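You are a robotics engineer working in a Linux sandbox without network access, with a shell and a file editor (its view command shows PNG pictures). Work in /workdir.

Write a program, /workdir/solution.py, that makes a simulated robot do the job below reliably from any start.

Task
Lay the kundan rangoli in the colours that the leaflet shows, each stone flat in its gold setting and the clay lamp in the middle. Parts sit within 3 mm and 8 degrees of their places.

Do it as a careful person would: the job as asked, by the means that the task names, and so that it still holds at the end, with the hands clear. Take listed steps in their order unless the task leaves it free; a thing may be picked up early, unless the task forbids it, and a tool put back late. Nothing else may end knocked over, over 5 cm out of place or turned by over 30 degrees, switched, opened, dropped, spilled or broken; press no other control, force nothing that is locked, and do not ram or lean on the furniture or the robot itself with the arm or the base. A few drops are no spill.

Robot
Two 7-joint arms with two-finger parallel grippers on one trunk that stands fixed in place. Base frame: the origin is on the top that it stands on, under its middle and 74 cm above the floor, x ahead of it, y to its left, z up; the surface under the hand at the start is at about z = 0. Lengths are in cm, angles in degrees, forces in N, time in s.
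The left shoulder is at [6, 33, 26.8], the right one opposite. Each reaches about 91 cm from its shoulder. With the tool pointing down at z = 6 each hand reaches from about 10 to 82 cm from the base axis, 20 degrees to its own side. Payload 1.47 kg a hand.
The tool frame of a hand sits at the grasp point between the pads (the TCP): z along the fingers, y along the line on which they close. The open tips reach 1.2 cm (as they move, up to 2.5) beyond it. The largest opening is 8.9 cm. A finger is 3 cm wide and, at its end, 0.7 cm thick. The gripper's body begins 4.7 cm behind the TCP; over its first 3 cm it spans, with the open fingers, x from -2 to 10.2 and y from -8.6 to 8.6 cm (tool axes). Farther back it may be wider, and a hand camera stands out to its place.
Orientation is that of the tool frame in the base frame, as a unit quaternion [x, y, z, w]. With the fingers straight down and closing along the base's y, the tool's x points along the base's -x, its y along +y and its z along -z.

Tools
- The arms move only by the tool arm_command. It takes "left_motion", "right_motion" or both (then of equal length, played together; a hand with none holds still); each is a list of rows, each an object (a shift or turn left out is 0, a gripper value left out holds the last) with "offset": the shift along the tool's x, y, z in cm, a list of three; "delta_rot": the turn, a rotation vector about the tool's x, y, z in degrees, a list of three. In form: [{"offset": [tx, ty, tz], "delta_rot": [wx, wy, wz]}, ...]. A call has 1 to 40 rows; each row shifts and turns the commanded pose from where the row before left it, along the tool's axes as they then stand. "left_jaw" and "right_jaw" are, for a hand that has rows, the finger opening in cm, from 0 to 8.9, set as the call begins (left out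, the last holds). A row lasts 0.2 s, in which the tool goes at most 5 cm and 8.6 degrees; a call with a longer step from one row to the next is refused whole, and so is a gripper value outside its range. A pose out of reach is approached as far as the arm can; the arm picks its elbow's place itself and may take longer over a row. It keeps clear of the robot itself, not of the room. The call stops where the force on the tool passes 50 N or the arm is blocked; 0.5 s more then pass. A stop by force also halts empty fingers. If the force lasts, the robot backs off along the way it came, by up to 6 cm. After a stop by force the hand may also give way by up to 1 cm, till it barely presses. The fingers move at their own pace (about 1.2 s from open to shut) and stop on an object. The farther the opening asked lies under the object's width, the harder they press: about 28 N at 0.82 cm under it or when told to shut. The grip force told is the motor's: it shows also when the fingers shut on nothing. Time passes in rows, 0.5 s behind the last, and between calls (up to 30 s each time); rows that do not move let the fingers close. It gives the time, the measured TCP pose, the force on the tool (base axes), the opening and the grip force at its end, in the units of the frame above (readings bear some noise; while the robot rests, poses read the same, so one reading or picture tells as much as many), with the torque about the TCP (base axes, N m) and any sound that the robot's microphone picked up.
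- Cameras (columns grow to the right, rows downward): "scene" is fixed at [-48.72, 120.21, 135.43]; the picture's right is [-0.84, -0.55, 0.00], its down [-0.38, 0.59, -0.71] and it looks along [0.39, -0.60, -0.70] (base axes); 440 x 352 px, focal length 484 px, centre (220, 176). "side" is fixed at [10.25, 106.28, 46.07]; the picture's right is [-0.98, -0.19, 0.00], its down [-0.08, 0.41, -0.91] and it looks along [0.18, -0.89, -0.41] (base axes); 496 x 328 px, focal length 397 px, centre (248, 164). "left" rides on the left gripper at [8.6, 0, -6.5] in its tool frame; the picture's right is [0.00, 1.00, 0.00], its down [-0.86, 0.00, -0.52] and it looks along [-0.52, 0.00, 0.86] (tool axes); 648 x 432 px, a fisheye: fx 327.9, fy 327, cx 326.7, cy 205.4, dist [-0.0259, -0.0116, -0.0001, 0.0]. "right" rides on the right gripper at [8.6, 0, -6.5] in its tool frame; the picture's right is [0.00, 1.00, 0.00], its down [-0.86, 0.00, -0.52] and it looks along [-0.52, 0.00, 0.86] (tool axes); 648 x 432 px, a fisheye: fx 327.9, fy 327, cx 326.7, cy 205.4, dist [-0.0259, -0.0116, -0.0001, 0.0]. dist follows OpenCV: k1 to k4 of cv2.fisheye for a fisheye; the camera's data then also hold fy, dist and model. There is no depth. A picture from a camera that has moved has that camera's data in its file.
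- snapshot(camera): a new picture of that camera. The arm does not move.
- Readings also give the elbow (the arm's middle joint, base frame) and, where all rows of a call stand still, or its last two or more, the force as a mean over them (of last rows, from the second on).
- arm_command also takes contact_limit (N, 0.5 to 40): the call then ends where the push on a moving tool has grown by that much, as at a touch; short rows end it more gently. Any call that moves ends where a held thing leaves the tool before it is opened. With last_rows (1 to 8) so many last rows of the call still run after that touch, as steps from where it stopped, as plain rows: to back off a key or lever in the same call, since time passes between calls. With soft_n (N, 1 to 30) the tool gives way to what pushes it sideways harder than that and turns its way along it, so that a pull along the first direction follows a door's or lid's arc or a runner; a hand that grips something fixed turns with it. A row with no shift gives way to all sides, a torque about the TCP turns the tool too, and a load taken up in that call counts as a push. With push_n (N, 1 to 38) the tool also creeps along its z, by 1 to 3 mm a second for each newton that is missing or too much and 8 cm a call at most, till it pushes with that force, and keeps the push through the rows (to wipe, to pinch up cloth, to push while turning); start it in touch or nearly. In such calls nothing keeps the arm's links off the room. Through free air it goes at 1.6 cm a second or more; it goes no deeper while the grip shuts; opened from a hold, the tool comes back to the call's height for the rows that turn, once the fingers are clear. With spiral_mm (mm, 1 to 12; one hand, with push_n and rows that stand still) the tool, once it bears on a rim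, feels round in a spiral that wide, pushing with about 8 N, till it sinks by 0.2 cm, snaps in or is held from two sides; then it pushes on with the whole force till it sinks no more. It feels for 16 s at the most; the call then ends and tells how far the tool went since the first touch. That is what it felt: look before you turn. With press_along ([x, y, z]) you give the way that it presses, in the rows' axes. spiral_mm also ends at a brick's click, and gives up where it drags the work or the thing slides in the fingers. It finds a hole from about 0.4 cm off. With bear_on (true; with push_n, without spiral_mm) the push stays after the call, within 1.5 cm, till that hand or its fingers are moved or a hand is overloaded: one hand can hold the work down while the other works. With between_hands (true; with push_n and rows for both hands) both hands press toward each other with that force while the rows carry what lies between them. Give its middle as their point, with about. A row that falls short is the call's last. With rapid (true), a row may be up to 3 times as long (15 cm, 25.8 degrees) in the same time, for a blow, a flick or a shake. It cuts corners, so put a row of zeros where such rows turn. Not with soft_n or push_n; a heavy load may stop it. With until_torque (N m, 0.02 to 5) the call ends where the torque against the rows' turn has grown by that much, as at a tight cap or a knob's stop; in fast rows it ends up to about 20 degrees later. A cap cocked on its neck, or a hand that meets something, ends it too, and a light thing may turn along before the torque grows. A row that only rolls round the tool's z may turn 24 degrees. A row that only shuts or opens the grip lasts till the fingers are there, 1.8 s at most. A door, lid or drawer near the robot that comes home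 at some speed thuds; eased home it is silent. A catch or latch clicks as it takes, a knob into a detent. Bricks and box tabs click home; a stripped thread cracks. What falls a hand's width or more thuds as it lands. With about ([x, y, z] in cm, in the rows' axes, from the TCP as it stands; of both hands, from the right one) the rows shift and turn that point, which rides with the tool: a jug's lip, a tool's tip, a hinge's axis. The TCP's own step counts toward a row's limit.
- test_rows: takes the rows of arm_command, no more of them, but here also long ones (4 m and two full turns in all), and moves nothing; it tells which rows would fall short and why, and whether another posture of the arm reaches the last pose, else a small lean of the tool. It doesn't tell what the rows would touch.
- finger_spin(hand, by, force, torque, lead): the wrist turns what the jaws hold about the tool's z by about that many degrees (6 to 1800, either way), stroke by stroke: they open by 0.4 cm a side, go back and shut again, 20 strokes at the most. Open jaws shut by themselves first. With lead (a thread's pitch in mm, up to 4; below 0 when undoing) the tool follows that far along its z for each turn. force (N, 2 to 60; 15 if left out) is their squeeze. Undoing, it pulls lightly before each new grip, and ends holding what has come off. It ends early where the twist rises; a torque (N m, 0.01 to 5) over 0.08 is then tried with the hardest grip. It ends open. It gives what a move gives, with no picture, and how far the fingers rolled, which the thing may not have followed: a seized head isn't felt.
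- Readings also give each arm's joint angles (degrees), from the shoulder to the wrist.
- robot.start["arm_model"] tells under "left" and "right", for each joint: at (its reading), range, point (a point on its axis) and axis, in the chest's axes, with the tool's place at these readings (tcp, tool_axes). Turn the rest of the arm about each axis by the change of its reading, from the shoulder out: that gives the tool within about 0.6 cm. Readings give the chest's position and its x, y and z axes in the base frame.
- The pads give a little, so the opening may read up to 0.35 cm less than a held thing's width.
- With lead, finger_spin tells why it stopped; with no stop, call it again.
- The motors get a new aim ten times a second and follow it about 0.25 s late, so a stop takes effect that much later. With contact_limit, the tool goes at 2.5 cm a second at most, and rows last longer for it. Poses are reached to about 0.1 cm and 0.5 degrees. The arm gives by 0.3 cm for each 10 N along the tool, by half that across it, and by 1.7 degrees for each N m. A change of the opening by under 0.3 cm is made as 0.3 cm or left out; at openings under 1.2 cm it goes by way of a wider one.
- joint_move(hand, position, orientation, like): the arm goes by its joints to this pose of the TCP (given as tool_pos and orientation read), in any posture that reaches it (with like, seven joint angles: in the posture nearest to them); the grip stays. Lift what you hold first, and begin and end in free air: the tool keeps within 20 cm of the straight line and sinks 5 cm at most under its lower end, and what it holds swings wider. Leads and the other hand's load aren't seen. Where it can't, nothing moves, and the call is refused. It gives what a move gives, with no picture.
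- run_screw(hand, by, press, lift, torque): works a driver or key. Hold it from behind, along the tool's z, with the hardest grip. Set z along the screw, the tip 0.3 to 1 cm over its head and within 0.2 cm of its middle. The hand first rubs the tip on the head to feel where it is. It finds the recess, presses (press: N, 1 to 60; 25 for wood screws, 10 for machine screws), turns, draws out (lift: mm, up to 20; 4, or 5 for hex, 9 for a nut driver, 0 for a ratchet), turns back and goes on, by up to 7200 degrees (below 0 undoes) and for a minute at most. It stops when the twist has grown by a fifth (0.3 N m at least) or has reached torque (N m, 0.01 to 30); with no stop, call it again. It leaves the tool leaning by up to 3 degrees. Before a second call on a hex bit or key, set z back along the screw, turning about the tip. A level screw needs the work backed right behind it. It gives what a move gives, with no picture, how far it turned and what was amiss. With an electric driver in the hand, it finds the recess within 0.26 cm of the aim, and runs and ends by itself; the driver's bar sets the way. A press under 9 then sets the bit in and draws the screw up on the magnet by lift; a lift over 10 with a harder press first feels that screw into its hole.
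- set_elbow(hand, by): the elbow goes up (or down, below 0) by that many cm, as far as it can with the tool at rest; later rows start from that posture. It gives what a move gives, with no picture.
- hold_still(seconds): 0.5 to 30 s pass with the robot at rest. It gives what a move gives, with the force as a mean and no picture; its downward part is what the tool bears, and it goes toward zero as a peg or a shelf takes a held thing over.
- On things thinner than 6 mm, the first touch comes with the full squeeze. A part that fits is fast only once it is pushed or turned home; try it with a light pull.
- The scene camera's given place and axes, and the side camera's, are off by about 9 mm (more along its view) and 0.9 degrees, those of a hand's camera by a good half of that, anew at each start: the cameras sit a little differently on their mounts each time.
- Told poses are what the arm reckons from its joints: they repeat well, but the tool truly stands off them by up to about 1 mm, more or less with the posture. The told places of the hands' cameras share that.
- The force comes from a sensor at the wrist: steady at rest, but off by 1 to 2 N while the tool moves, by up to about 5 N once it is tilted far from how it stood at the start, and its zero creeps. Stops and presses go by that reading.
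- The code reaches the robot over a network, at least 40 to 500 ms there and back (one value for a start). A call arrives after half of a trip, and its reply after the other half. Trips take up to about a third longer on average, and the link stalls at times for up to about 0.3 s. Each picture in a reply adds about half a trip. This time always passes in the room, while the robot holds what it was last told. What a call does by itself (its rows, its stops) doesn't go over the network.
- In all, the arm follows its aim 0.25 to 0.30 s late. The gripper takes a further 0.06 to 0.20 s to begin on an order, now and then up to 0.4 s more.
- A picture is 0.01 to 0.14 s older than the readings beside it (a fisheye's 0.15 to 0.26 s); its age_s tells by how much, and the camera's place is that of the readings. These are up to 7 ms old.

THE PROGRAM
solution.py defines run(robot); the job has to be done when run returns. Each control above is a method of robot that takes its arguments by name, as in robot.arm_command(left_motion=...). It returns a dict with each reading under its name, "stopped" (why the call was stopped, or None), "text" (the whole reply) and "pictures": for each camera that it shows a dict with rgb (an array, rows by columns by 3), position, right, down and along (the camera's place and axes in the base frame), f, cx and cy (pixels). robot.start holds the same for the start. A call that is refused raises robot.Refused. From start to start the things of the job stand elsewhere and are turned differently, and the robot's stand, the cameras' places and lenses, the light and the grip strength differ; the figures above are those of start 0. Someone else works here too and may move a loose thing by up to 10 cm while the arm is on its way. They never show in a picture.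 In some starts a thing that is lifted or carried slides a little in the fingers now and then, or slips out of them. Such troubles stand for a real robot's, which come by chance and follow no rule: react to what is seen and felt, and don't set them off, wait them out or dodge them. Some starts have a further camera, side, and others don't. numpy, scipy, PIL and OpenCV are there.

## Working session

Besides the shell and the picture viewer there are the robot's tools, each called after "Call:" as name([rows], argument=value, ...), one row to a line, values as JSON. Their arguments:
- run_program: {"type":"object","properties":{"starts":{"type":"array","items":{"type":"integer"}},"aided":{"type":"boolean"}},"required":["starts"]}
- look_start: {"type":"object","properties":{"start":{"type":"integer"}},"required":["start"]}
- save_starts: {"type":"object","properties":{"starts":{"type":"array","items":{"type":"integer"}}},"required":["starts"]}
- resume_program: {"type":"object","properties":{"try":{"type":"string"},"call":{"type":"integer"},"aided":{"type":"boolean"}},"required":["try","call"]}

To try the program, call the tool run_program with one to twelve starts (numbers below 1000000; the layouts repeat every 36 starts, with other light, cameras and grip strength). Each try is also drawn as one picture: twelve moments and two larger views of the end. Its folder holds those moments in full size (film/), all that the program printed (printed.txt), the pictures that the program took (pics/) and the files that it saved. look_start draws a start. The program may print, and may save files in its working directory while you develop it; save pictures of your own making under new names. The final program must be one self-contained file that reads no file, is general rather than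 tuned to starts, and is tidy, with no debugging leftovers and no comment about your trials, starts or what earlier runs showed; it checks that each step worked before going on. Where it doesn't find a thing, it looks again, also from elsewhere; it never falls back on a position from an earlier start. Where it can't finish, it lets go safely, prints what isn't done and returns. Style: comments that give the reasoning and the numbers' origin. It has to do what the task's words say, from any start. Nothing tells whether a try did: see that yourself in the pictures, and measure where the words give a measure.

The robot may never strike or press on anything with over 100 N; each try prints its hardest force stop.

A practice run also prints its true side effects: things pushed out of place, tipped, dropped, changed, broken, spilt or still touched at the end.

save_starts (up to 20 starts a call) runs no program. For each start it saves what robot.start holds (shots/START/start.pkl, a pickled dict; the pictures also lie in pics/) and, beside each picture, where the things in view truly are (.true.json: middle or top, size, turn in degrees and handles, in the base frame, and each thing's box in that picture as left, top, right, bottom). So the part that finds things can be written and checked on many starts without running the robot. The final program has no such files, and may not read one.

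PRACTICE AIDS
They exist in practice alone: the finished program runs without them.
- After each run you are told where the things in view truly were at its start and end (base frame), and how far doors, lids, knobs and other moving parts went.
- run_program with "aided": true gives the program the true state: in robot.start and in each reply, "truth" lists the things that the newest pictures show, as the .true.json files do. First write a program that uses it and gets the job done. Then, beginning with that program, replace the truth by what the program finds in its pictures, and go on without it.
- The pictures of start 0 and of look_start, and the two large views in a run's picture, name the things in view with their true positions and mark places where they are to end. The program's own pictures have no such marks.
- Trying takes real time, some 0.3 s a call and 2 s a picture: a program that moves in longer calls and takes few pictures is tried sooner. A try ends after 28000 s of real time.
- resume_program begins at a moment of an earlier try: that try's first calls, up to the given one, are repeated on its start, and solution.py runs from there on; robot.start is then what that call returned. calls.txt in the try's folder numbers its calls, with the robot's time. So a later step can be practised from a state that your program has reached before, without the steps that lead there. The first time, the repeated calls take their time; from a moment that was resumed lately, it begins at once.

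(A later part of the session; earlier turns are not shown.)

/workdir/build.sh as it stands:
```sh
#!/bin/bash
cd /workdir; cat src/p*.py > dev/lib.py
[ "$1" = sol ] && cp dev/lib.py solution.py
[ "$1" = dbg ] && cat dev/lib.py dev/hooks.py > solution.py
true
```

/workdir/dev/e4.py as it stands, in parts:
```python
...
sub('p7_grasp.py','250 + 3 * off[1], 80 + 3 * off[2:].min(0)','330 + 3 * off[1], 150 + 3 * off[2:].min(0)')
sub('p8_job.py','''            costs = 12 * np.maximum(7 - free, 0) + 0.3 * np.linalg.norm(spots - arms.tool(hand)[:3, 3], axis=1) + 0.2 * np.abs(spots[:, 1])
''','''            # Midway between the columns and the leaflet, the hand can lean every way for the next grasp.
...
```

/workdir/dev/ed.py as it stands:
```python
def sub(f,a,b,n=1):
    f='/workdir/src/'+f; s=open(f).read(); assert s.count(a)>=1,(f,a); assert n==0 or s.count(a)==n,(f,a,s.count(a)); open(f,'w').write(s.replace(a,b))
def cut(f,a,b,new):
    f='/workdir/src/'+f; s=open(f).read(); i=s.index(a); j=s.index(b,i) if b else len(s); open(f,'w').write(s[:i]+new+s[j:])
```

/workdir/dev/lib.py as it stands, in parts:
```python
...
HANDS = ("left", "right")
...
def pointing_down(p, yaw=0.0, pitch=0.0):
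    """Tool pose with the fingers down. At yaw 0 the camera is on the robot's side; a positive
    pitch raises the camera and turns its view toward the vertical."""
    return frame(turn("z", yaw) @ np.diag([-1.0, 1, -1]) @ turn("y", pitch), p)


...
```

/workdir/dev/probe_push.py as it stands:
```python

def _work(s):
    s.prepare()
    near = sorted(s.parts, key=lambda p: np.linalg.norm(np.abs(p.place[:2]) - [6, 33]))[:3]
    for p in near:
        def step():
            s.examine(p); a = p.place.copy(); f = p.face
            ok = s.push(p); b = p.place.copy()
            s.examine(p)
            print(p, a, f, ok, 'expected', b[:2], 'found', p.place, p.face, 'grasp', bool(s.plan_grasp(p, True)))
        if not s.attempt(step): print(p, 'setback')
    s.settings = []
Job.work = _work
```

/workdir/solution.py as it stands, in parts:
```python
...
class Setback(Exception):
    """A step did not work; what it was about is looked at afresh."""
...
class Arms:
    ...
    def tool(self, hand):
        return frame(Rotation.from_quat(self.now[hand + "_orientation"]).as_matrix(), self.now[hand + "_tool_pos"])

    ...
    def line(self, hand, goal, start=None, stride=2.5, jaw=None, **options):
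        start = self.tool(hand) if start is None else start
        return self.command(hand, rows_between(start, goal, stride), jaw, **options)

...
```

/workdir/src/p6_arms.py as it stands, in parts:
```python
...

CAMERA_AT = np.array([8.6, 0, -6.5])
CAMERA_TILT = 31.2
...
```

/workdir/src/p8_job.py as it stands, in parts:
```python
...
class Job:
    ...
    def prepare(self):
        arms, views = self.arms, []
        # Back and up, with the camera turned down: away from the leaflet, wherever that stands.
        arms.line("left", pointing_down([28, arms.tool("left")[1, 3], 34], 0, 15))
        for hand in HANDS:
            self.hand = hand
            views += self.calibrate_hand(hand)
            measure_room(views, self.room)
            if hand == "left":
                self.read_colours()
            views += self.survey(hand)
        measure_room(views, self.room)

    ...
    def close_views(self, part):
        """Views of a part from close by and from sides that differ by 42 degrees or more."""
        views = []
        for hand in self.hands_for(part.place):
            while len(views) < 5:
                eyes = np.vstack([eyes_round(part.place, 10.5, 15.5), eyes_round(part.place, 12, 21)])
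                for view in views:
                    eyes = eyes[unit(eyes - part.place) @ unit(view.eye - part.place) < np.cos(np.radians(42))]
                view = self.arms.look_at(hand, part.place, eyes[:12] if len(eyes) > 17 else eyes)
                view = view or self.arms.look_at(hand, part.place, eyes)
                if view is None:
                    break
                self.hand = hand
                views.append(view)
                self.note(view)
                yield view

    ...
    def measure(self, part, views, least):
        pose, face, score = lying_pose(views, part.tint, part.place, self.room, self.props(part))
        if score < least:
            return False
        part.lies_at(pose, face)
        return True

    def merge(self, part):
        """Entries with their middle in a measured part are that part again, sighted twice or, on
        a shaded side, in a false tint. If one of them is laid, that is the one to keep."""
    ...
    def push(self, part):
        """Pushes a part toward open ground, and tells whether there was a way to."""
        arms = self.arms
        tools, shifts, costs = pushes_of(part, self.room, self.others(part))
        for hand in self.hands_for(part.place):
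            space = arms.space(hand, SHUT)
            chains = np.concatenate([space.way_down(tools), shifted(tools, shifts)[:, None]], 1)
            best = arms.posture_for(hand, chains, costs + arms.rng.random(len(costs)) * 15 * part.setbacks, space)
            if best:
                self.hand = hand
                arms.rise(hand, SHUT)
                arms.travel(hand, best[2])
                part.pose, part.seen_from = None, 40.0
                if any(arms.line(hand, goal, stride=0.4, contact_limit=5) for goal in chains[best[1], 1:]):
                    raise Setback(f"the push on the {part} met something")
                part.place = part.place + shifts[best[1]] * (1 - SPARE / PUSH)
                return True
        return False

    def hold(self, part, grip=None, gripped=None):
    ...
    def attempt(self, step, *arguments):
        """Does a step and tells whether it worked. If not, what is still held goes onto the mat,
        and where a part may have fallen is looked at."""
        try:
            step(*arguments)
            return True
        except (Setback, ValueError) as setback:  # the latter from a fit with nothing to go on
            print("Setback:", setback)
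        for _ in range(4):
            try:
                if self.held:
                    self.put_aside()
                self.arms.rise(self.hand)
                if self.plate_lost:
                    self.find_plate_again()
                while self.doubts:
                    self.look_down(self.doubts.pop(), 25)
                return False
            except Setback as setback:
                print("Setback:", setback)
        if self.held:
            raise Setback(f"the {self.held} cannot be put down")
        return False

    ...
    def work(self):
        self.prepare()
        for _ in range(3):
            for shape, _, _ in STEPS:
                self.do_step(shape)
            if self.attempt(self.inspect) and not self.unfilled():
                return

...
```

Call:
run_program(starts=[16,8,21], aided=true)

```text
start 16: the program ran to its end; ended at 241 s after 88 calls; force stops 0; side effects: none; picture: runs/021_start16/film.png
truly, at the start (base frame, cm): drop stone middle [32.2, -29.8, 1.9], turned 96.0 degrees; drop stone middle [36.9, 16.9, 1.9], turned -88.0 degrees; drop stone middle [28.4, -50.1, 1.0], turned -155.0 degrees; drop stone middle [28.8, 31.2, 1.9], turned 107.0 degrees; drop stone middle [20.8, 32.8, 1.9], turned 179.0 degrees; drop stone middle [46.9, 44.4, 1.0], turned 79.0 degrees; diamond stone middle [43.0, -48.4, 1.0], turned -15.0 degrees; diamond stone middle [13.8, -10.2, 1.0], turned 54.0 degrees; diamond stone middle [24.9, -30.8, 1.9], turned 117.0 degrees; diamond stone middle [28.9, 43.7, 1.0], turned 97.0 degrees; diamond stone middle [44.1, 19.4, 1.9], turned -17.0 degrees; diamond stone middle [16.9, -29.9, 1.3], turned 87.0 degrees; octagon stone middle [47.2, -38.6, 1.9],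 turned 15.0 degrees; octagon stone middle [13.3, -41.4, 1.0], turned -140.0 degrees; octagon stone middle [52.1, 26.2, 1.4], turned 73.0 degrees; octagon stone middle [19.5, 39.0, 1.5], turned 51.0 degrees
truly, at the end (base frame, cm): drop stone middle [32.2, -29.8, 1.9], turned 96.0 degrees; drop stone middle [36.9, 16.9, 1.9], turned -88.0 degrees; drop stone middle [28.4, -50.1, 1.0], turned -155.0 degrees; drop stone middle [28.8, 31.2, 1.9], turned 107.0 degrees; drop stone middle [20.8, 32.8, 1.9], turned 179.0 degrees; drop stone middle [46.9, 44.4, 1.0], turned 79.0 degrees; diamond stone middle [43.0, -48.4, 1.0], turned -15.0 degrees; diamond stone middle [13.8, -10.2, 1.0], turned 54.0 degrees; diamond stone middle [24.9, -30.8, 1.9], turned 116.0 degrees; diamond stone middle [28.9, 43.7, 1.0], turned 97.0 degrees; diamond stone middle [44.1, 19.4, 1.9], turned -17.0 degrees; diamond stone middle [16.8, -25.0, 1.3], turned 91.0 degrees; octagon stone middle [47.2, -38.6, 1.9], turned 15.0 degrees; octagon stone middle [11.7, -45.2, 1.0], turned -141.0 degrees; octagon stone middle [52.1, 26.2, 1.4], turned 73.0 degrees; octagon stone middle [24.2, 39.3, 1.0], turned 68.0 degrees
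pink octagon [ 13.37 -41.42   1.01] 0 True expected [ 12.22 -45.72] found [ 11.71 -45.26   1.01] 0 grasp True
orange diamond [ 16.94 -29.91   1.27] None True expected [ 16.94 -25.46] found [ 16.85 -24.95   1.28] None grasp True
pink octagon setback
laid 0 setbacks 1 calls 88 real 162

start 8: the program ran to its end; ended at 186 s after 70 calls; force stops 0; side effects: none; picture: runs/021_start8/film.png
truly, at the start (base frame, cm): drop stone middle [21.6, -37.0, 1.9], turned -44.0 degrees; drop stone middle [40.6, 22.7, 1.9], turned 139.0 degrees; drop stone middle [38.0, -31.6, 1.9], turned 33.0 degrees; drop stone middle [53.3, 42.1, 1.0], turned 167.0 degrees; drop stone middle [14.5, 24.3, 1.0], turned -30.0 degrees; drop stone middle [47.0, 27.4, 1.9], turned 96.0 degrees; diamond stone middle [37.9, -24.1, 1.9], turned -59.0 degrees; diamond stone middle [33.3, -38.5, 1.9], turned 82.0 degrees; diamond stone middle [49.2, -48.2, 1.0], turned 2.0 degrees; diamond stone middle [34.0, 40.0, 1.4], turned 64.0 degrees; diamond stone middle [32.2, 17.0, 1.9], turned -74.0 degrees; diamond stone middle [18.1, -47.5, 1.0], turned -178.0 degrees; octagon stone middle [29.2, -46.5, 1.3], turned -11.0 degrees; octagon stone middle [20.5, -23.5, 1.9], turned -44.0 degrees; octagon stone middle [25.9, 32.1, 1.9], turned -38.0 degrees; octagon stone middle [11.3, 17.8, 1.0], turned -58.0 degrees
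truly, at the end (base frame, cm): drop stone middle [21.1, -38.9, 1.9], turned -44.0 degrees; drop stone middle [40.6, 22.7, 1.9], turned 139.0 degrees; drop stone middle [38.0, -31.6, 1.9], turned 33.0 degrees; drop stone middle [53.3, 42.1, 1.0], turned 167.0 degrees; drop stone middle [11.4, 21.4, 1.0], turned -31.0 degrees; drop stone middle [47.0, 27.4, 1.9], turned 96.0 degrees; diamond stone middle [37.9, -24.1, 1.9], turned -59.0 degrees; diamond stone middle [33.3, -38.5, 1.9], turned 82.0 degrees; diamond stone middle [49.2, -48.2, 1.0], turned 2.0 degrees; diamond stone middle [34.0, 40.0, 1.4], turned 64.0 degrees; diamond stone middle [32.2, 17.0, 1.9], turned -74.0 degrees; diamond stone middle [18.1, -47.5, 1.0], turned -178.0 degrees; octagon stone middle [29.2, -46.5, 1.3], turned -11.0 degrees; octagon stone middle [20.5, -23.5, 1.9], turned -44.0 degrees; octagon stone middle [25.9, 32.1, 1.9], turned -38.0 degrees; octagon stone middle [11.3, 17.8, 1.0], turned -58.0 degrees
red drop setback
red drop setback
red drop setback
laid 0 setbacks 3 calls 70 real 123

start 21: the program ran to its end; ended at 206 s after 91 calls; force stops 0; side effects: none; picture: runs/021_start21/film.png
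truly, at the start (base frame, cm): drop stone middle [52.7, -20.7, 1.5], turned -129.0 degrees; drop stone middle [45.3, 46.2, 1.9], turned 4.0 degrees; drop stone middle [25.2, -19.6, 1.9], turned 10.0 degrees; drop stone middle [49.0, 40.5, 1.9], turned -16.0 degrees; drop stone middle [27.5, 39.1, 1.9], turned -91.0 degrees; drop stone middle [34.4, 54.1, 1.6], turned -113.0 degrees; diamond stone middle [30.5, -8.5, 1.9], turned 89.0 degrees; diamond stone middle [34.0, -22.5, 1.9], turned -85.0 degrees; diamond stone middle [12.5, -2.8, 1.0], turned 179.0 degrees; diamond stone middle [16.4, 32.3, 1.0], turned 137.0 degrees; diamond stone middle [37.0, 44.9, 1.9], turned 165.0 degrees; diamond stone middle [11.9, -19.1, 1.0], turned 85.0 degrees; octagon stone middle [43.4, -7.2, 1.9], turned -122.0 degrees; octagon stone middle [25.3, -13.5, 1.9], turned 151.0 degrees; octagon stone middle [43.8, 59.8, 1.0], turned 41.0 degrees; octagon stone middle [16.8, 51.4, 1.3], turned 89.0 degrees
truly, at the end (base frame, cm): drop stone middle [52.7, -20.7, 1.5], turned -129.0 degrees; drop stone middle [45.3, 46.2, 1.9], turned 4.0 degrees; drop stone middle [25.2, -19.6, 1.9], turned 10.0 degrees; drop stone middle [49.0, 40.5, 1.9], turned -16.0 degrees; drop stone middle [27.5, 39.1, 1.9], turned -91.0 degrees; drop stone middle [34.4, 54.1, 1.6], turned -113.0 degrees; diamond stone middle [30.5, -8.5, 1.9], turned 89.0 degrees; diamond stone middle [34.0, -22.5, 1.9], turned -85.0 degrees; diamond stone middle [12.5, -2.8, 1.0], turned 179.0 degrees; diamond stone middle [16.5, 36.6, 1.0], turned 136.0 degrees; diamond stone middle [37.0, 44.9, 1.9], turned 165.0 degrees; diamond stone middle [15.3, -22.4, 1.0], turned 81.0 degrees; octagon stone middle [43.4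, -7.2, 1.9], turned -122.0 degrees; octagon stone middle [25.3, -13.5, 1.9], turned 151.0 degrees; octagon stone middle [43.8, 59.8, 1.0], turned 41.0 degrees; octagon stone middle [17.7, 46.7, 1.3], turned 105.0 degrees
orange diamond setback
orange diamond [ 12.01 -19.07   1.  ] 0 True expected [ 15.16 -22.21] found [ 15.35 -22.43   0.89] 0 grasp True
pink octagon [16.81 51.44  1.26] 2 True expected [17.96 47.14] found [17.75 46.68  1.25] 2 grasp True
laid 0 setbacks 1 calls 91 real 144
```

```bash
cd /workdir && for s in 16 8 21; do echo "-- $s"; awk -F'[][ ]+' '$2>46' runs/021_start$s/log.txt | grep -v "  part " | cut -c1-175 | grep -B6 -A1 SETBACK; done
```

```text
-- 16
[  80  214]   lying red [78, 80] None face None score 0.00 props 0 cpu 0.0 
[  80  214]   PUSH pink octagon [19.47 39.    1.49]
[  81  221]     arm_command left at [27.1  48.19 15.5 ] w 0.17 F [0.4, -0.3, -0.4]   
[  83  228]     arm_command left at [16.55 39.65  6.06] w 0.17 F [0.5, 0.3, 0.5]   
[  84  231]     arm_command left at [16.53 39.63  3.13] w 0.17 F [0.6, 0.2, 0.7]   
[  85  234]     arm_command left at [21.57 39.59  3.16] w 0.17 F [0.3, 0.5, 0.5] STOP:in row 13 (left hand): the force on the tool changed by as muc  
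[  85  234]   !! SETBACK the push on the pink octagon met something (fit 0.68)
[  88  241] END laid 0 loose [('red', array([21.13, 33.11,  1.9 ])), ('green', array([36.9 , 17.19,  1.9 ])), ('green', array([28.74, 31.27,  1.9 ])), ('green', array([46.77, 
-- 8
[  49  116]   lying pink [47, 49] None face None score 0.00 props 0 cpu 0.0 
[  49  116]   PUSH red drop [14.4  24.27  1.06]
[  50  125]     arm_command left at [28.15 24.48 13.86] w 0.17 F [0.1, 0.0, 0.0]   
[  52  132]     arm_command left at [16.97 26.28  6.05] w 0.17 F [-0.3, 0.1, 0.0]   
[  53  135]     arm_command left at [17.   26.13  3.29] w 0.17 F [-0.2, 0.0, 0.0]   
[  54  138]     arm_command left at [13.91 23.08  3.39] w 0.17 F [0.1, -0.2, 0.1] STOP:in row 13 (left hand): the force on the tool changed by as muc  
[  54  138]   !! SETBACK the push on the red drop met something (fit 0.26)
[  58  145]   gone red drop [14.4  24.27  1.06]
[  58  145]   !! SETBACK the red drop is no longer where it was (fit 0.26)
[  63  159]   lying red [61, 63] [ 21.56 -36.87   1.95] tilt 0.1 yaw -45.1 face 0 score 0.85 props 0 cpu 0.6 TRUE d=[-0.04  0.13  0.05] yaw -44.0 tilt 0
[  63  159]   PUSH red drop [ 21.56 -36.87   1.95]
[  64  169]     arm_command right at [ 32.9  -42.43  14.81] w 0.23 F [0.0, -0.6, 0.6]   
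[  66  176]     arm_command right at [ 22.89 -33.39   6.97] w 0.23 F [-0.4, 0.1, 0.2]   
[  67  178]     arm_command right at [ 22.82 -33.51   4.11] w 0.23 F [-0.4, 0.3, 0.2]   
[  68  181]     arm_command right at [ 22.27 -35.45   4.16] w 0.23 F [-0.5, -0.2, 0.0] STOP:in row 7 (right hand): the force on the tool changed by as muc  
[  68  181]   !! SETBACK the push on the red drop met something (fit 0.33)
[  70  186] END laid 0 loose [('green', array([39.78, 22.95,  1.9 ])), ('green', array([46.88, 27.41,  1.9 ])), ('green', array([53.61, 42.13,  1.  ])), ('orange', array([34.2
-- 21
[  52   95]   lying orange [50, 52] [16.35 32.3   0.97] tilt 0.0 yaw -43.4 face 0 score 0.90 props 0 cpu 0.3 TRUE d=[-0.05 -0.   -0.03] yaw 137.0 tilt 0
[  52   95]   PUSH orange diamond [16.35 32.3   0.97]
[  53  100]     arm_command left at [23.49 20.35 13.8 ] w 0.11 F [0.0, 0.3, 0.0]   
[  55  109]     arm_command left at [16.78 29.2   3.65] w 0.11 F [0.0, 0.2, -0.1]   
[  56  110]     arm_command left at [16.84 29.14  3.15] w 0.11 F [0.0, 0.0, -0.3]   
[  57  113]     arm_command left at [16.8  33.6   3.17] w 0.11 F [0.0, 0.0, -0.3] STOP:in row 13 (left hand): the force on the tool changed by as muc  
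[  57  113]   !! SETBACK the push on the orange diamond met something (fit 0.36)
[  64  130]   lying orange [62, 64] [ 12.01 -19.07   1.  ] tilt 0.1 yaw 85.1 face 0 score 0.81 props 0 cpu 0.3 TRUE d=[ 0.11  0.03 -0.  ] yaw 85.0 tilt 0
```

```bash
cd /workdir/dev && python - <<'EOF'
from ed import *
cut('p8_job.py','''                part.pose, part.seen_from = None, 40.0
                if any(''','''                return True
        return False

    def hold''','''                part.pose, part.seen_from = None, 40.0
                _, near, begin, end = chains[best[1]]
                if any(arms.line(hand, goal, stride=0.4, contact_limit=5) for goal in (near, begin)):
                    raise Setback(f"the fingers did not get down beside the {part}")
                arms.line(hand, end, stride=0.3, contact_limit=12)
                part.place = part.place + arms.tool(hand)[:3, 3] - begin[:3, 3]
''')
EOF
cd .. && ./build.sh dbg && cat dev/probe_push.py >> solution.py
```

```text
(no output)
```

Call:
run_program(starts=[8,31], aided=true)

```text
start 8: the program ran to its end; ended at 211 s after 78 calls; force stops 0; side effects: none; picture: runs/022_start8/film.png
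truly, at the start (base frame, cm): drop stone middle [21.6, -37.0, 1.9], turned -44.0 degrees; drop stone middle [40.6, 22.7, 1.9], turned 139.0 degrees; drop stone middle [38.0, -31.6, 1.9], turned 33.0 degrees; drop stone middle [53.3, 42.1, 1.0], turned 167.0 degrees; drop stone middle [14.5, 24.3, 1.0], turned -30.0 degrees; drop stone middle [47.0, 27.4, 1.9], turned 96.0 degrees; diamond stone middle [37.9, -24.1, 1.9], turned -59.0 degrees; diamond stone middle [33.3, -38.5, 1.9], turned 82.0 degrees; diamond stone middle [49.2, -48.2, 1.0], turned 2.0 degrees; diamond stone middle [34.0, 40.0, 1.4], turned 64.0 degrees; diamond stone middle [32.2, 17.0, 1.9], turned -74.0 degrees; diamond stone middle [18.1, -47.5, 1.0], turned -178.0 degrees; octagon stone middle [29.2, -46.5, 1.3], turned -11.0 degrees; octagon stone middle [20.5, -23.5, 1.9], turned -44.0 degrees; octagon stone middle [25.9, 32.1, 1.9], turned -38.0 degrees; octagon stone middle [11.3, 17.8, 1.0], turned -58.0 degrees
truly, at the end (base frame, cm): drop stone middle [20.5, -41.2, 1.9], turned -43.0 degrees; drop stone middle [40.6, 22.7, 1.9], turned 139.0 degrees; drop stone middle [38.0, -31.6, 1.9], turned 33.0 degrees; drop stone middle [53.3, 42.1, 1.0], turned 167.0 degrees; drop stone middle [11.3, 21.0, 1.0], turned -32.0 degrees; drop stone middle [47.0, 27.4, 1.9], turned 96.0 degrees; diamond stone middle [37.9, -24.1, 1.9], turned -59.0 degrees; diamond stone middle [33.3, -38.5, 1.9], turned 82.0 degrees; diamond stone middle [49.2, -48.2, 1.0], turned 2.0 degrees; diamond stone middle [34.0, 40.0, 1.4], turned 64.0 degrees; diamond stone middle [32.2, 17.0, 1.9], turned -74.0 degrees; diamond stone middle [18.1, -47.5, 1.0], turned -178.0 degrees; octagon stone middle [29.2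, -46.5, 1.3], turned -11.0 degrees; octagon stone middle [20.5, -23.5, 1.9], turned -44.0 degrees; octagon stone middle [25.9, 32.1, 1.9], turned -38.0 degrees; octagon stone middle [11.3, 17.8, 1.0], turned -58.0 degrees
red drop [14.4  24.27  1.09] 0 True expected [10.92 20.65] found [11.19 21.2   1.01] 0 grasp True
red drop setback
red drop [ 21.52 -36.91   1.96] 0 True expected [ 20.33 -41.78] found [ 20.43 -41.1    1.98] 0 grasp True
laid 0 setbacks 1 calls 78 real 145

start 31: the program ran to its end; ended at 230 s after 90 calls; force stops 0; side effects: none; picture: runs/022_start31/film.png
truly, at the start (base frame, cm): drop stone middle [47.4, -31.7, 1.9], turned -63.0 degrees; drop stone middle [39.7, 45.3, 1.0], turned -174.0 degrees; drop stone middle [46.5, -39.3, 1.9], turned 47.0 degrees; drop stone middle [28.6, 17.8, 1.9], turned -115.0 degrees; drop stone middle [17.0, 21.6, 1.4], turned 124.0 degrees; drop stone middle [49.2, 27.0, 1.9], turned -157.0 degrees; diamond stone middle [26.1, -32.4, 1.9], turned -104.0 degrees; diamond stone middle [17.9, -23.4, 1.4], turned 60.0 degrees; diamond stone middle [21.7, -42.6, 1.9], turned 114.0 degrees; diamond stone middle [45.0, 17.9, 1.9], turned -104.0 degrees; diamond stone middle [9.2, 12.4, 1.0], turned -139.0 degrees; diamond stone middle [25.1, -23.3, 1.9], turned -125.0 degrees; octagon stone middle [19.3, -36.4, 1.9], turned -176.0 degrees; octagon stone middle [2.5, -17.9, 1.0], turned -55.0 degrees; octagon stone middle [24.9, 46.0, 1.0], turned 134.0 degrees; octagon stone middle [41.7, 34.1, 1.9], turned 1.0 degrees
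truly, at the end (base frame, cm): drop stone middle [47.4, -31.7, 1.9], turned -63.0 degrees; drop stone middle [39.7, 45.3, 1.0], turned -174.0 degrees; drop stone middle [46.5, -39.3, 1.9], turned 47.0 degrees; drop stone middle [28.6, 17.8, 1.9], turned -115.0 degrees; drop stone middle [17.0, 21.6, 1.4], turned 124.0 degrees; drop stone middle [49.2, 27.0, 1.9], turned -157.0 degrees; diamond stone middle [26.1, -32.4, 1.9], turned -104.0 degrees; diamond stone middle [17.0, -19.4, 1.0], turned 59.0 degrees; diamond stone middle [21.7, -42.6, 1.9], turned 114.0 degrees; diamond stone middle [45.0, 17.9, 1.9], turned -104.0 degrees; diamond stone middle [9.2, 12.4, 1.0], turned -139.0 degrees; diamond stone middle [25.1, -23.3, 1.9], turned -125.0 degrees; octagon stone middle [17.8, -40.3, 1.4], turned -180.0 degrees; octagon stone middle [-3.6, -22.7, 1.0], turned -48.0 degrees; octagon stone middle [24.9, 46.0, 1.0], turned 134.0 degrees; octagon stone middle [41.7, 34.1, 1.9], turned 2.0 degrees
yellow octagon [ 19.3  -36.42   1.93] 0 True expected [ 18.01 -41.16] found [ 17.81 -40.28   1.43] None grasp True
orange diamond [ 17.89 -23.44   1.41] None True expected [ 17.9  -18.33] found [ 16.98 -19.36   1.02] 0 grasp True
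pink octagon setback
laid 0 setbacks 1 calls 90 real 164
```

```bash
cd /workdir && for s in 31 8; do echo "-- $s"; awk -F'[][ ]+' '$2>46' runs/022_start$s/log.txt | grep -v "  part " | cut -c1-175 | grep -B9 -A1 SETBACK; done
```

```text
-- 31
[  78  189]   lying pink [75, 78] [  2.44 -17.91   1.03] tilt 0.0 yaw 35.0 face 0 score 0.79 props 0 cpu 0.2 TRUE d=[-0.06 -0.01  0.03] yaw -55.0 tilt 0
[  78  189]   PUSH pink octagon [  2.44 -17.91   1.03]
[  79  197]     arm_command right at [ 4.73 -8.96 15.48] w 0.2 F [0.0, -0.4, 0.2]   
[  82  208]     arm_command right at [ -0.28 -16.84   6.01] w 0.2 F [0.5, 0.2, 0.6]   
[  83  210]     arm_command right at [ -0.28 -16.84   3.22] w 0.2 F [0.5, 0.0, 0.5]   
[  84  214]     arm_command right at [  4.5  -18.15   3.18] w 0.2 F [0.3, -0.1, 0.4]   
[  84  214]   pushed True [  7.21 -19.23   0.99] cpu 5.4
[  88  224]   new part pink octagon [ -3.48 -22.62   1.  ] 27
[  88  224]   gone pink octagon [  7.21 -19.23   0.99]
[  88  224]   !! SETBACK the pink octagon is no longer where it was (fit 0.44)
[  90  230] END laid 0 loose [('red', array([17.16, 21.53,  1.  ])), ('green', array([49.36, 27.13,  1.9 ])), ('green', array([28.89, 18.11,  1.9 ])), ('green', array([41.44, 
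-- 8
[  49  117]   PUSH red drop [14.4  24.27  1.09]
[  50  126]     arm_command left at [28.09 24.61 13.9 ] w 0.17 F [0.2, -0.3, -0.1]   
[  52  133]     arm_command left at [16.95 26.29  6.03] w 0.17 F [0.1, 0.5, -0.3]   
[  53  136]     arm_command left at [16.93 26.14  3.31] w 0.17 F [-0.1, -0.1, 0.0]   
[  54  140]     arm_command left at [13.47 22.57  3.37] w 0.17 F [0.7, 0.7, 3.5]   
[  54  140]   pushed True [10.92 20.65  1.16] cpu 3.1
[  60  153]   lying red [58, 60] [11.19 21.2   1.01] tilt 0.1 yaw -29.7 face 0 score 0.63 props 0 cpu 0.6 TRUE d=[-0.11  0.2   0.01] yaw -32.0 tilt 0
[  60  153]   lying pink [58, 60] [11.23 17.85  1.09] tilt 0.1 yaw -11.7 face 0 score 0.67 props 0 cpu 0.2 TRUE d=[-0.07  0.05  0.09] yaw -58.0 tilt 0
[  60  153]   grasp left ASIDE tool [11.06 20.97  2.94] tilt 32 open 6.6 cost 57 q [ 93. -28.   2. 167. -13.  71. -18.] cpu 1.0
[  62  157]   !! SETBACK the red drop is no longer where it was (fit 0.38)
[  67  170]   lying red [65, 67] [ 21.52 -36.91   1.96] tilt 0.1 yaw -45.1 face 0 score 0.82 props 0 cpu 0.5 TRUE d=[-0.08  0.09  0.06] yaw -44.0 tilt 0
```

```bash
cd /workdir/dev && python - <<'EOF'
from ed import *
sub('p6_arms.py','''CAMERA_AT = np.array''','''TROUBLES = Setback, ValueError, cv2.error  # the latter two from a fit with nothing to go on
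CAMERA_AT = np.array''')
sub('p8_job.py','''        except (Setback, ValueError) as setback:  # the latter from a fit with nothing to go on''','''        except TROUBLES as setback:''')
sub('p8_job.py','''            except Setback as setback:
                print("Setback:", setback)''','''            except TROUBLES as setback:
                print("Setback:", setback)''')
sub('p8_job.py','''        except Setback as setback:
            print("Not done:", setback)''','''        except TROUBLES as setback:
            print("Not done:", setback)''')
sub('p8_job.py','''        arms, views = self.arms, []
        # Back and up, with the camera turned down: away from the leaflet, wherever that stands.
        arms.line("left", pointing_down([28, arms.tool("left")[1, 3], 34], 0, 15))
        for hand in HANDS:''','''        views = []
        for hand in HANDS:''')
sub('p8_job.py','''        self.prepare()
        for _ in range(3):''','''        # Back and up, with the camera turned down: away from the leaflet, wherever that stands.
        self.arms.line("left", pointing_down([28, self.arms.tool("left")[1, 3], 34], 0, 15))
        if not any(self.attempt(self.prepare) for _ in range(3)):
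            raise Setback("without the plate and the leaflet, nothing can be laid")
        for _ in range(3):''')
EOF
cd .. && ./build.sh dbg && sed -n 1,119p src/p5_plate.py && sed -n 1,44p src/p3_view.py
```

```text
# ---------------------------------------------------------------------------------------------
# The plate. Its two rings of red dots are the measuring marks: they calibrate the cameras, and
# they show where a setting is in the very picture that shows the part over it.
# ---------------------------------------------------------------------------------------------
DOTS = np.pad(np.vstack([regular(72, 13.96), regular(24, 3.118)]), ((0, 0), (0, 1)))
# The leaflet's steps: shape, radius of its middle on the plate, and the directions of its settings.
STEPS = ((LAMP, 0.0, [0]), (DROP, 6.95, range(30, 360, 60)),
         (DIAMOND, 10.72, range(0, 360, 60)), (OCTAGON, 12.32, range(30, 360, 60)))


def red_dots(view, plate, half):
    """Centres of small red spots within half (cm) of the plate's middle, in its frame."""
    scale = 12 if half < 20 else 8  # px per cm of the view from above
    steps = np.arange(-half, half, 1 / scale)
    grid = np.stack(np.meshgrid(steps, steps, [0.0]), -1)[:, :, 0]
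    pixels = view.project(carry(plate, grid))
    r, g, b = np.moveaxis(np.log(cv2.GaussianBlur(view.sample(pixels), (0, 0), 0.8) + 6), -1, 0)
    disc = cv2.getStructuringElement(cv2.MORPH_ELLIPSE, (scale + 1, scale + 1))
    red = cv2.morphologyEx(r - g, cv2.MORPH_TOPHAT, disc)
    peak = cv2.dilate(red, np.ones((scale // 2 + 1,) * 2))
    weight = np.maximum(red - 0.5 * peak, 0) * (peak > 0.14)
    count, labels, boxes, _ = cv2.connectedComponentsWithStats((weight > 0).astype(np.uint8))

    def mean(values):
        return np.bincount(labels.ravel(), (weight * values).ravel()) / (np.bincount(labels.ravel(), weight.ravel()) + 1e-9)
    small = (boxes[:, 2:4].max(1) < 0.8 * scale) & (boxes[:, 4] > 3)
    keep = small & (mean(g - b) < 0.6 * mean(r - g) + 0.1) & (mean(view.holds(pixels, 8)) > 0.999) & (mean(r) > 3.7)
    return np.stack([mean(grid[..., 0]), mean(grid[..., 1]), np.zeros(count)], 1)[keep]


def most_voted(points, cell):
    """The place (x, y) where the most points lie, and how densely."""
    edges = [np.arange(low - 2 * cell, high + 3 * cell, cell) for low, high in zip(points.min(0), points.max(0))]
    votes = cv2.GaussianBlur(np.histogram2d(points[:, 0], points[:, 1], edges[:2])[0], (0, 0), 1.2)
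    i, j = np.unravel_index(votes.argmax(), votes.shape)
    return np.array([edges[0][i], edges[1][j]]) + cell / 2, votes.max()


def find_plate(view):
    """The plate's rough pose from a view that shows most of it, else None."""
    ahead = frame(p=view.on_level(view.centre, PLATE_TOP))
    spots = carry(ahead, red_dots(view, ahead, 36))[:, :2]
    if len(spots) < 30:
        return None
    # An uncalibrated camera may be 2 cm off along its view, which scales the ring of dots.
    (middle, _), radius = max(((most_voted((spots[:, None] + regular(240, r)).reshape(-1, 2), 0.2), r)
                               for r in np.arange(12.8, 15.3, 0.15)), key=lambda entry: entry[0][1])
    spokes = (spots - middle) @ [1, 1j]
    spokes = spokes[np.abs(np.abs(spokes) - radius) < 0.4]
    if len(spokes) < 30:
        return None
    # The painted petals point at the diamonds' settings. The dots, 5 degrees apart, refine that.
    ring = np.array([np.pad(regular(120, r), ((0, 0), (0, 1))) for r in (5.0, 5.5, 6.0)])
    saturation = hue_and_saturation(view.sample(view.project(ring + [*middle, PLATE_TOP])))[1].mean(0)
    petals = np.angle(saturation @ np.exp(6j * np.radians(3 * np.arange(120))), deg=True) / 6
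    fine = np.angle((np.exp(72j * np.angle(spokes))).sum(), deg=True) / 72
    return frame(turn("z", petals + wrap(fine - petals, 5)), view.eye + ([*middle, PLATE_TOP] - view.eye) * 13.96 / radius)


def matched_dots(view, plate, search):
    """The plate's dots that a view shows and their pixels; the plate may be off by search (cm)."""
    spots = red_dots(view, plate, PLATE_RADIUS + search)
    shifts = (spots[:, None] - DOTS).reshape(-1, 3)
    shifts = shifts[np.linalg.norm(shifts, axis=1) < search]
    if len(shifts) == 0:
        return DOTS[:0], np.zeros((0, 2))
    distances = np.linalg.norm(spots[:, None, :2] - most_voted(shifts, 0.08)[0] - DOTS[:, :2], axis=-1)
    near = distances.min(0) < 0.35
    return DOTS[near], view.project(carry(plate, spots[distances.argmin(0)[near]]))


DOT_NOISE = 0.25  # px


def plate_in_view(view, plate, search=0.6):
    """The plate's pose as this one view has it, or None if too few dots fit."""
    dots, pixels = matched_dots(view, plate, search)
    if len(dots) < 10:
        return None

    def pose(x):
        return view.pose @ twist(x) @ inverse(view.pose) @ plate

    def residuals(x):
        return (view.project(carry(pose(x), dots)) - pixels).ravel() / DOT_NOISE, x / ([search / 3] * 3 + [0.15] * 3)
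    x = solve(residuals, solve(residuals, np.zeros(6), 2), 4, soft=2)
    return pose(x) if (np.abs(residuals(x)[0]).reshape(-1, 2).max(1) < 4).sum() >= 10 else None


def calibrate(views, plate):
    """Fits the views' lens and the plate's pose to the dots; returns that pose, or None.

    plate is its pose in the first view. The views have to differ much in their turn: that tells
    the mount's errors from the plate's."""
    lens = views[0].lens
    lens_spread = np.array([0.7] * 3 + [0.6] * 3 + [0.01, 3, 3, 0.01])
    arm_spread = np.tile([0.05] * 3 + [0.08] * 3, len(views))
    x = np.zeros(14 + 6 * len(views))

    def arrange(x):
        for view, nudge in zip(views, x[14:].reshape(-1, 6)):
            view.correct(x[4:14], twist(nudge))
        return shifted(plate @ frame(turn("z", x[3])), x[:3])

    def residuals(x):
        pose = arrange(x)
        misses = [view.project(carry(pose, dots)) - pixels for view, (dots, pixels) in zip(views, matches)]
        return np.vstack(misses).ravel() / DOT_NOISE, np.concatenate(
            [[(pose[2, 3] - PLATE_TOP) / 0.02], x[4:14] / lens_spread, x[14:] / arm_spread])
    for used, search, soft in ((views[:1], 0.6, None), (views, 2.5, 12), (views, 2.5, 4), (views, 0.6, 2)):
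        x[14:] = 0
        pose = arrange(x)
        matches = [matched_dots(view, pose, search) for view in used]
        x = solve(residuals, x, 4, soft)
    misses = np.abs(residuals(x)[0])
    if len(misses) < 300 or np.median(misses) > 2:
        return None


# ---------------------------------------------------------------------------------------------
# Pictures. Only the hand cameras are used: they come close, and they can be calibrated.
# ---------------------------------------------------------------------------------------------
class Lens:
    """How a hand camera differs from what is told of it."""

    def __init__(self):
        self.fix = np.zeros(10)  # mount shift (cm) and turn (degrees); focal share, cx, cy, k1
        self.grey = np.ones(3)   # the mat's colour, which is taken as neutral


class View:
    def __init__(self, picture, lens):
        self.picture, self.lens = picture, lens
        axes = np.array([picture["right"], picture["down"], picture["along"]]).T
        self.told = frame(Rotation.from_matrix(axes).as_matrix(), picture["position"])
        self.size = np.array(picture["rgb"].shape[1::-1])
        self.correct(lens.fix)

    def correct(self, fix, nudge=np.eye(4)):
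        self.pose = self.told @ twist(fix) @ nudge
        self.eye = self.pose[:3, 3]
        self.focal = np.array([self.picture["f"], self.picture["fy"]]) * (1 + fix[6])
        self.centre = np.array([self.picture["cx"], self.picture["cy"]]) + fix[7:9]
        self.bend = [*self.picture["dist"][:0:-1], self.picture["dist"][0] + fix[9], 1]

    @cached_property
    def colours(self):
        return (self.picture["rgb"] / self.lens.grey).astype(np.float32)

    def project(self, P):
        q = (P - self.eye) @ self.pose[:3, :3]
        r = np.hypot(q[..., 0], q[..., 1]) + 1e-12
        angle = np.minimum(np.arctan2(r, q[..., 2]), 1.4)
        return q[..., :2] * (angle * np.polyval(self.bend, angle ** 2) / r)[..., None] * self.focal + self.centre

    def rays(self, pixels):
        xy = (pixels - self.centre) / self.focal
        r = angle = np.linalg.norm(xy, axis=-1, keepdims=True) + 1e-12
        for _ in range(8):
            angle = r / np.polyval(self.bend, angle ** 2)
        return np.concatenate([np.sin(angle) * xy / r, np.cos(angle)], -1) @ self.pose[:3, :3].T
```

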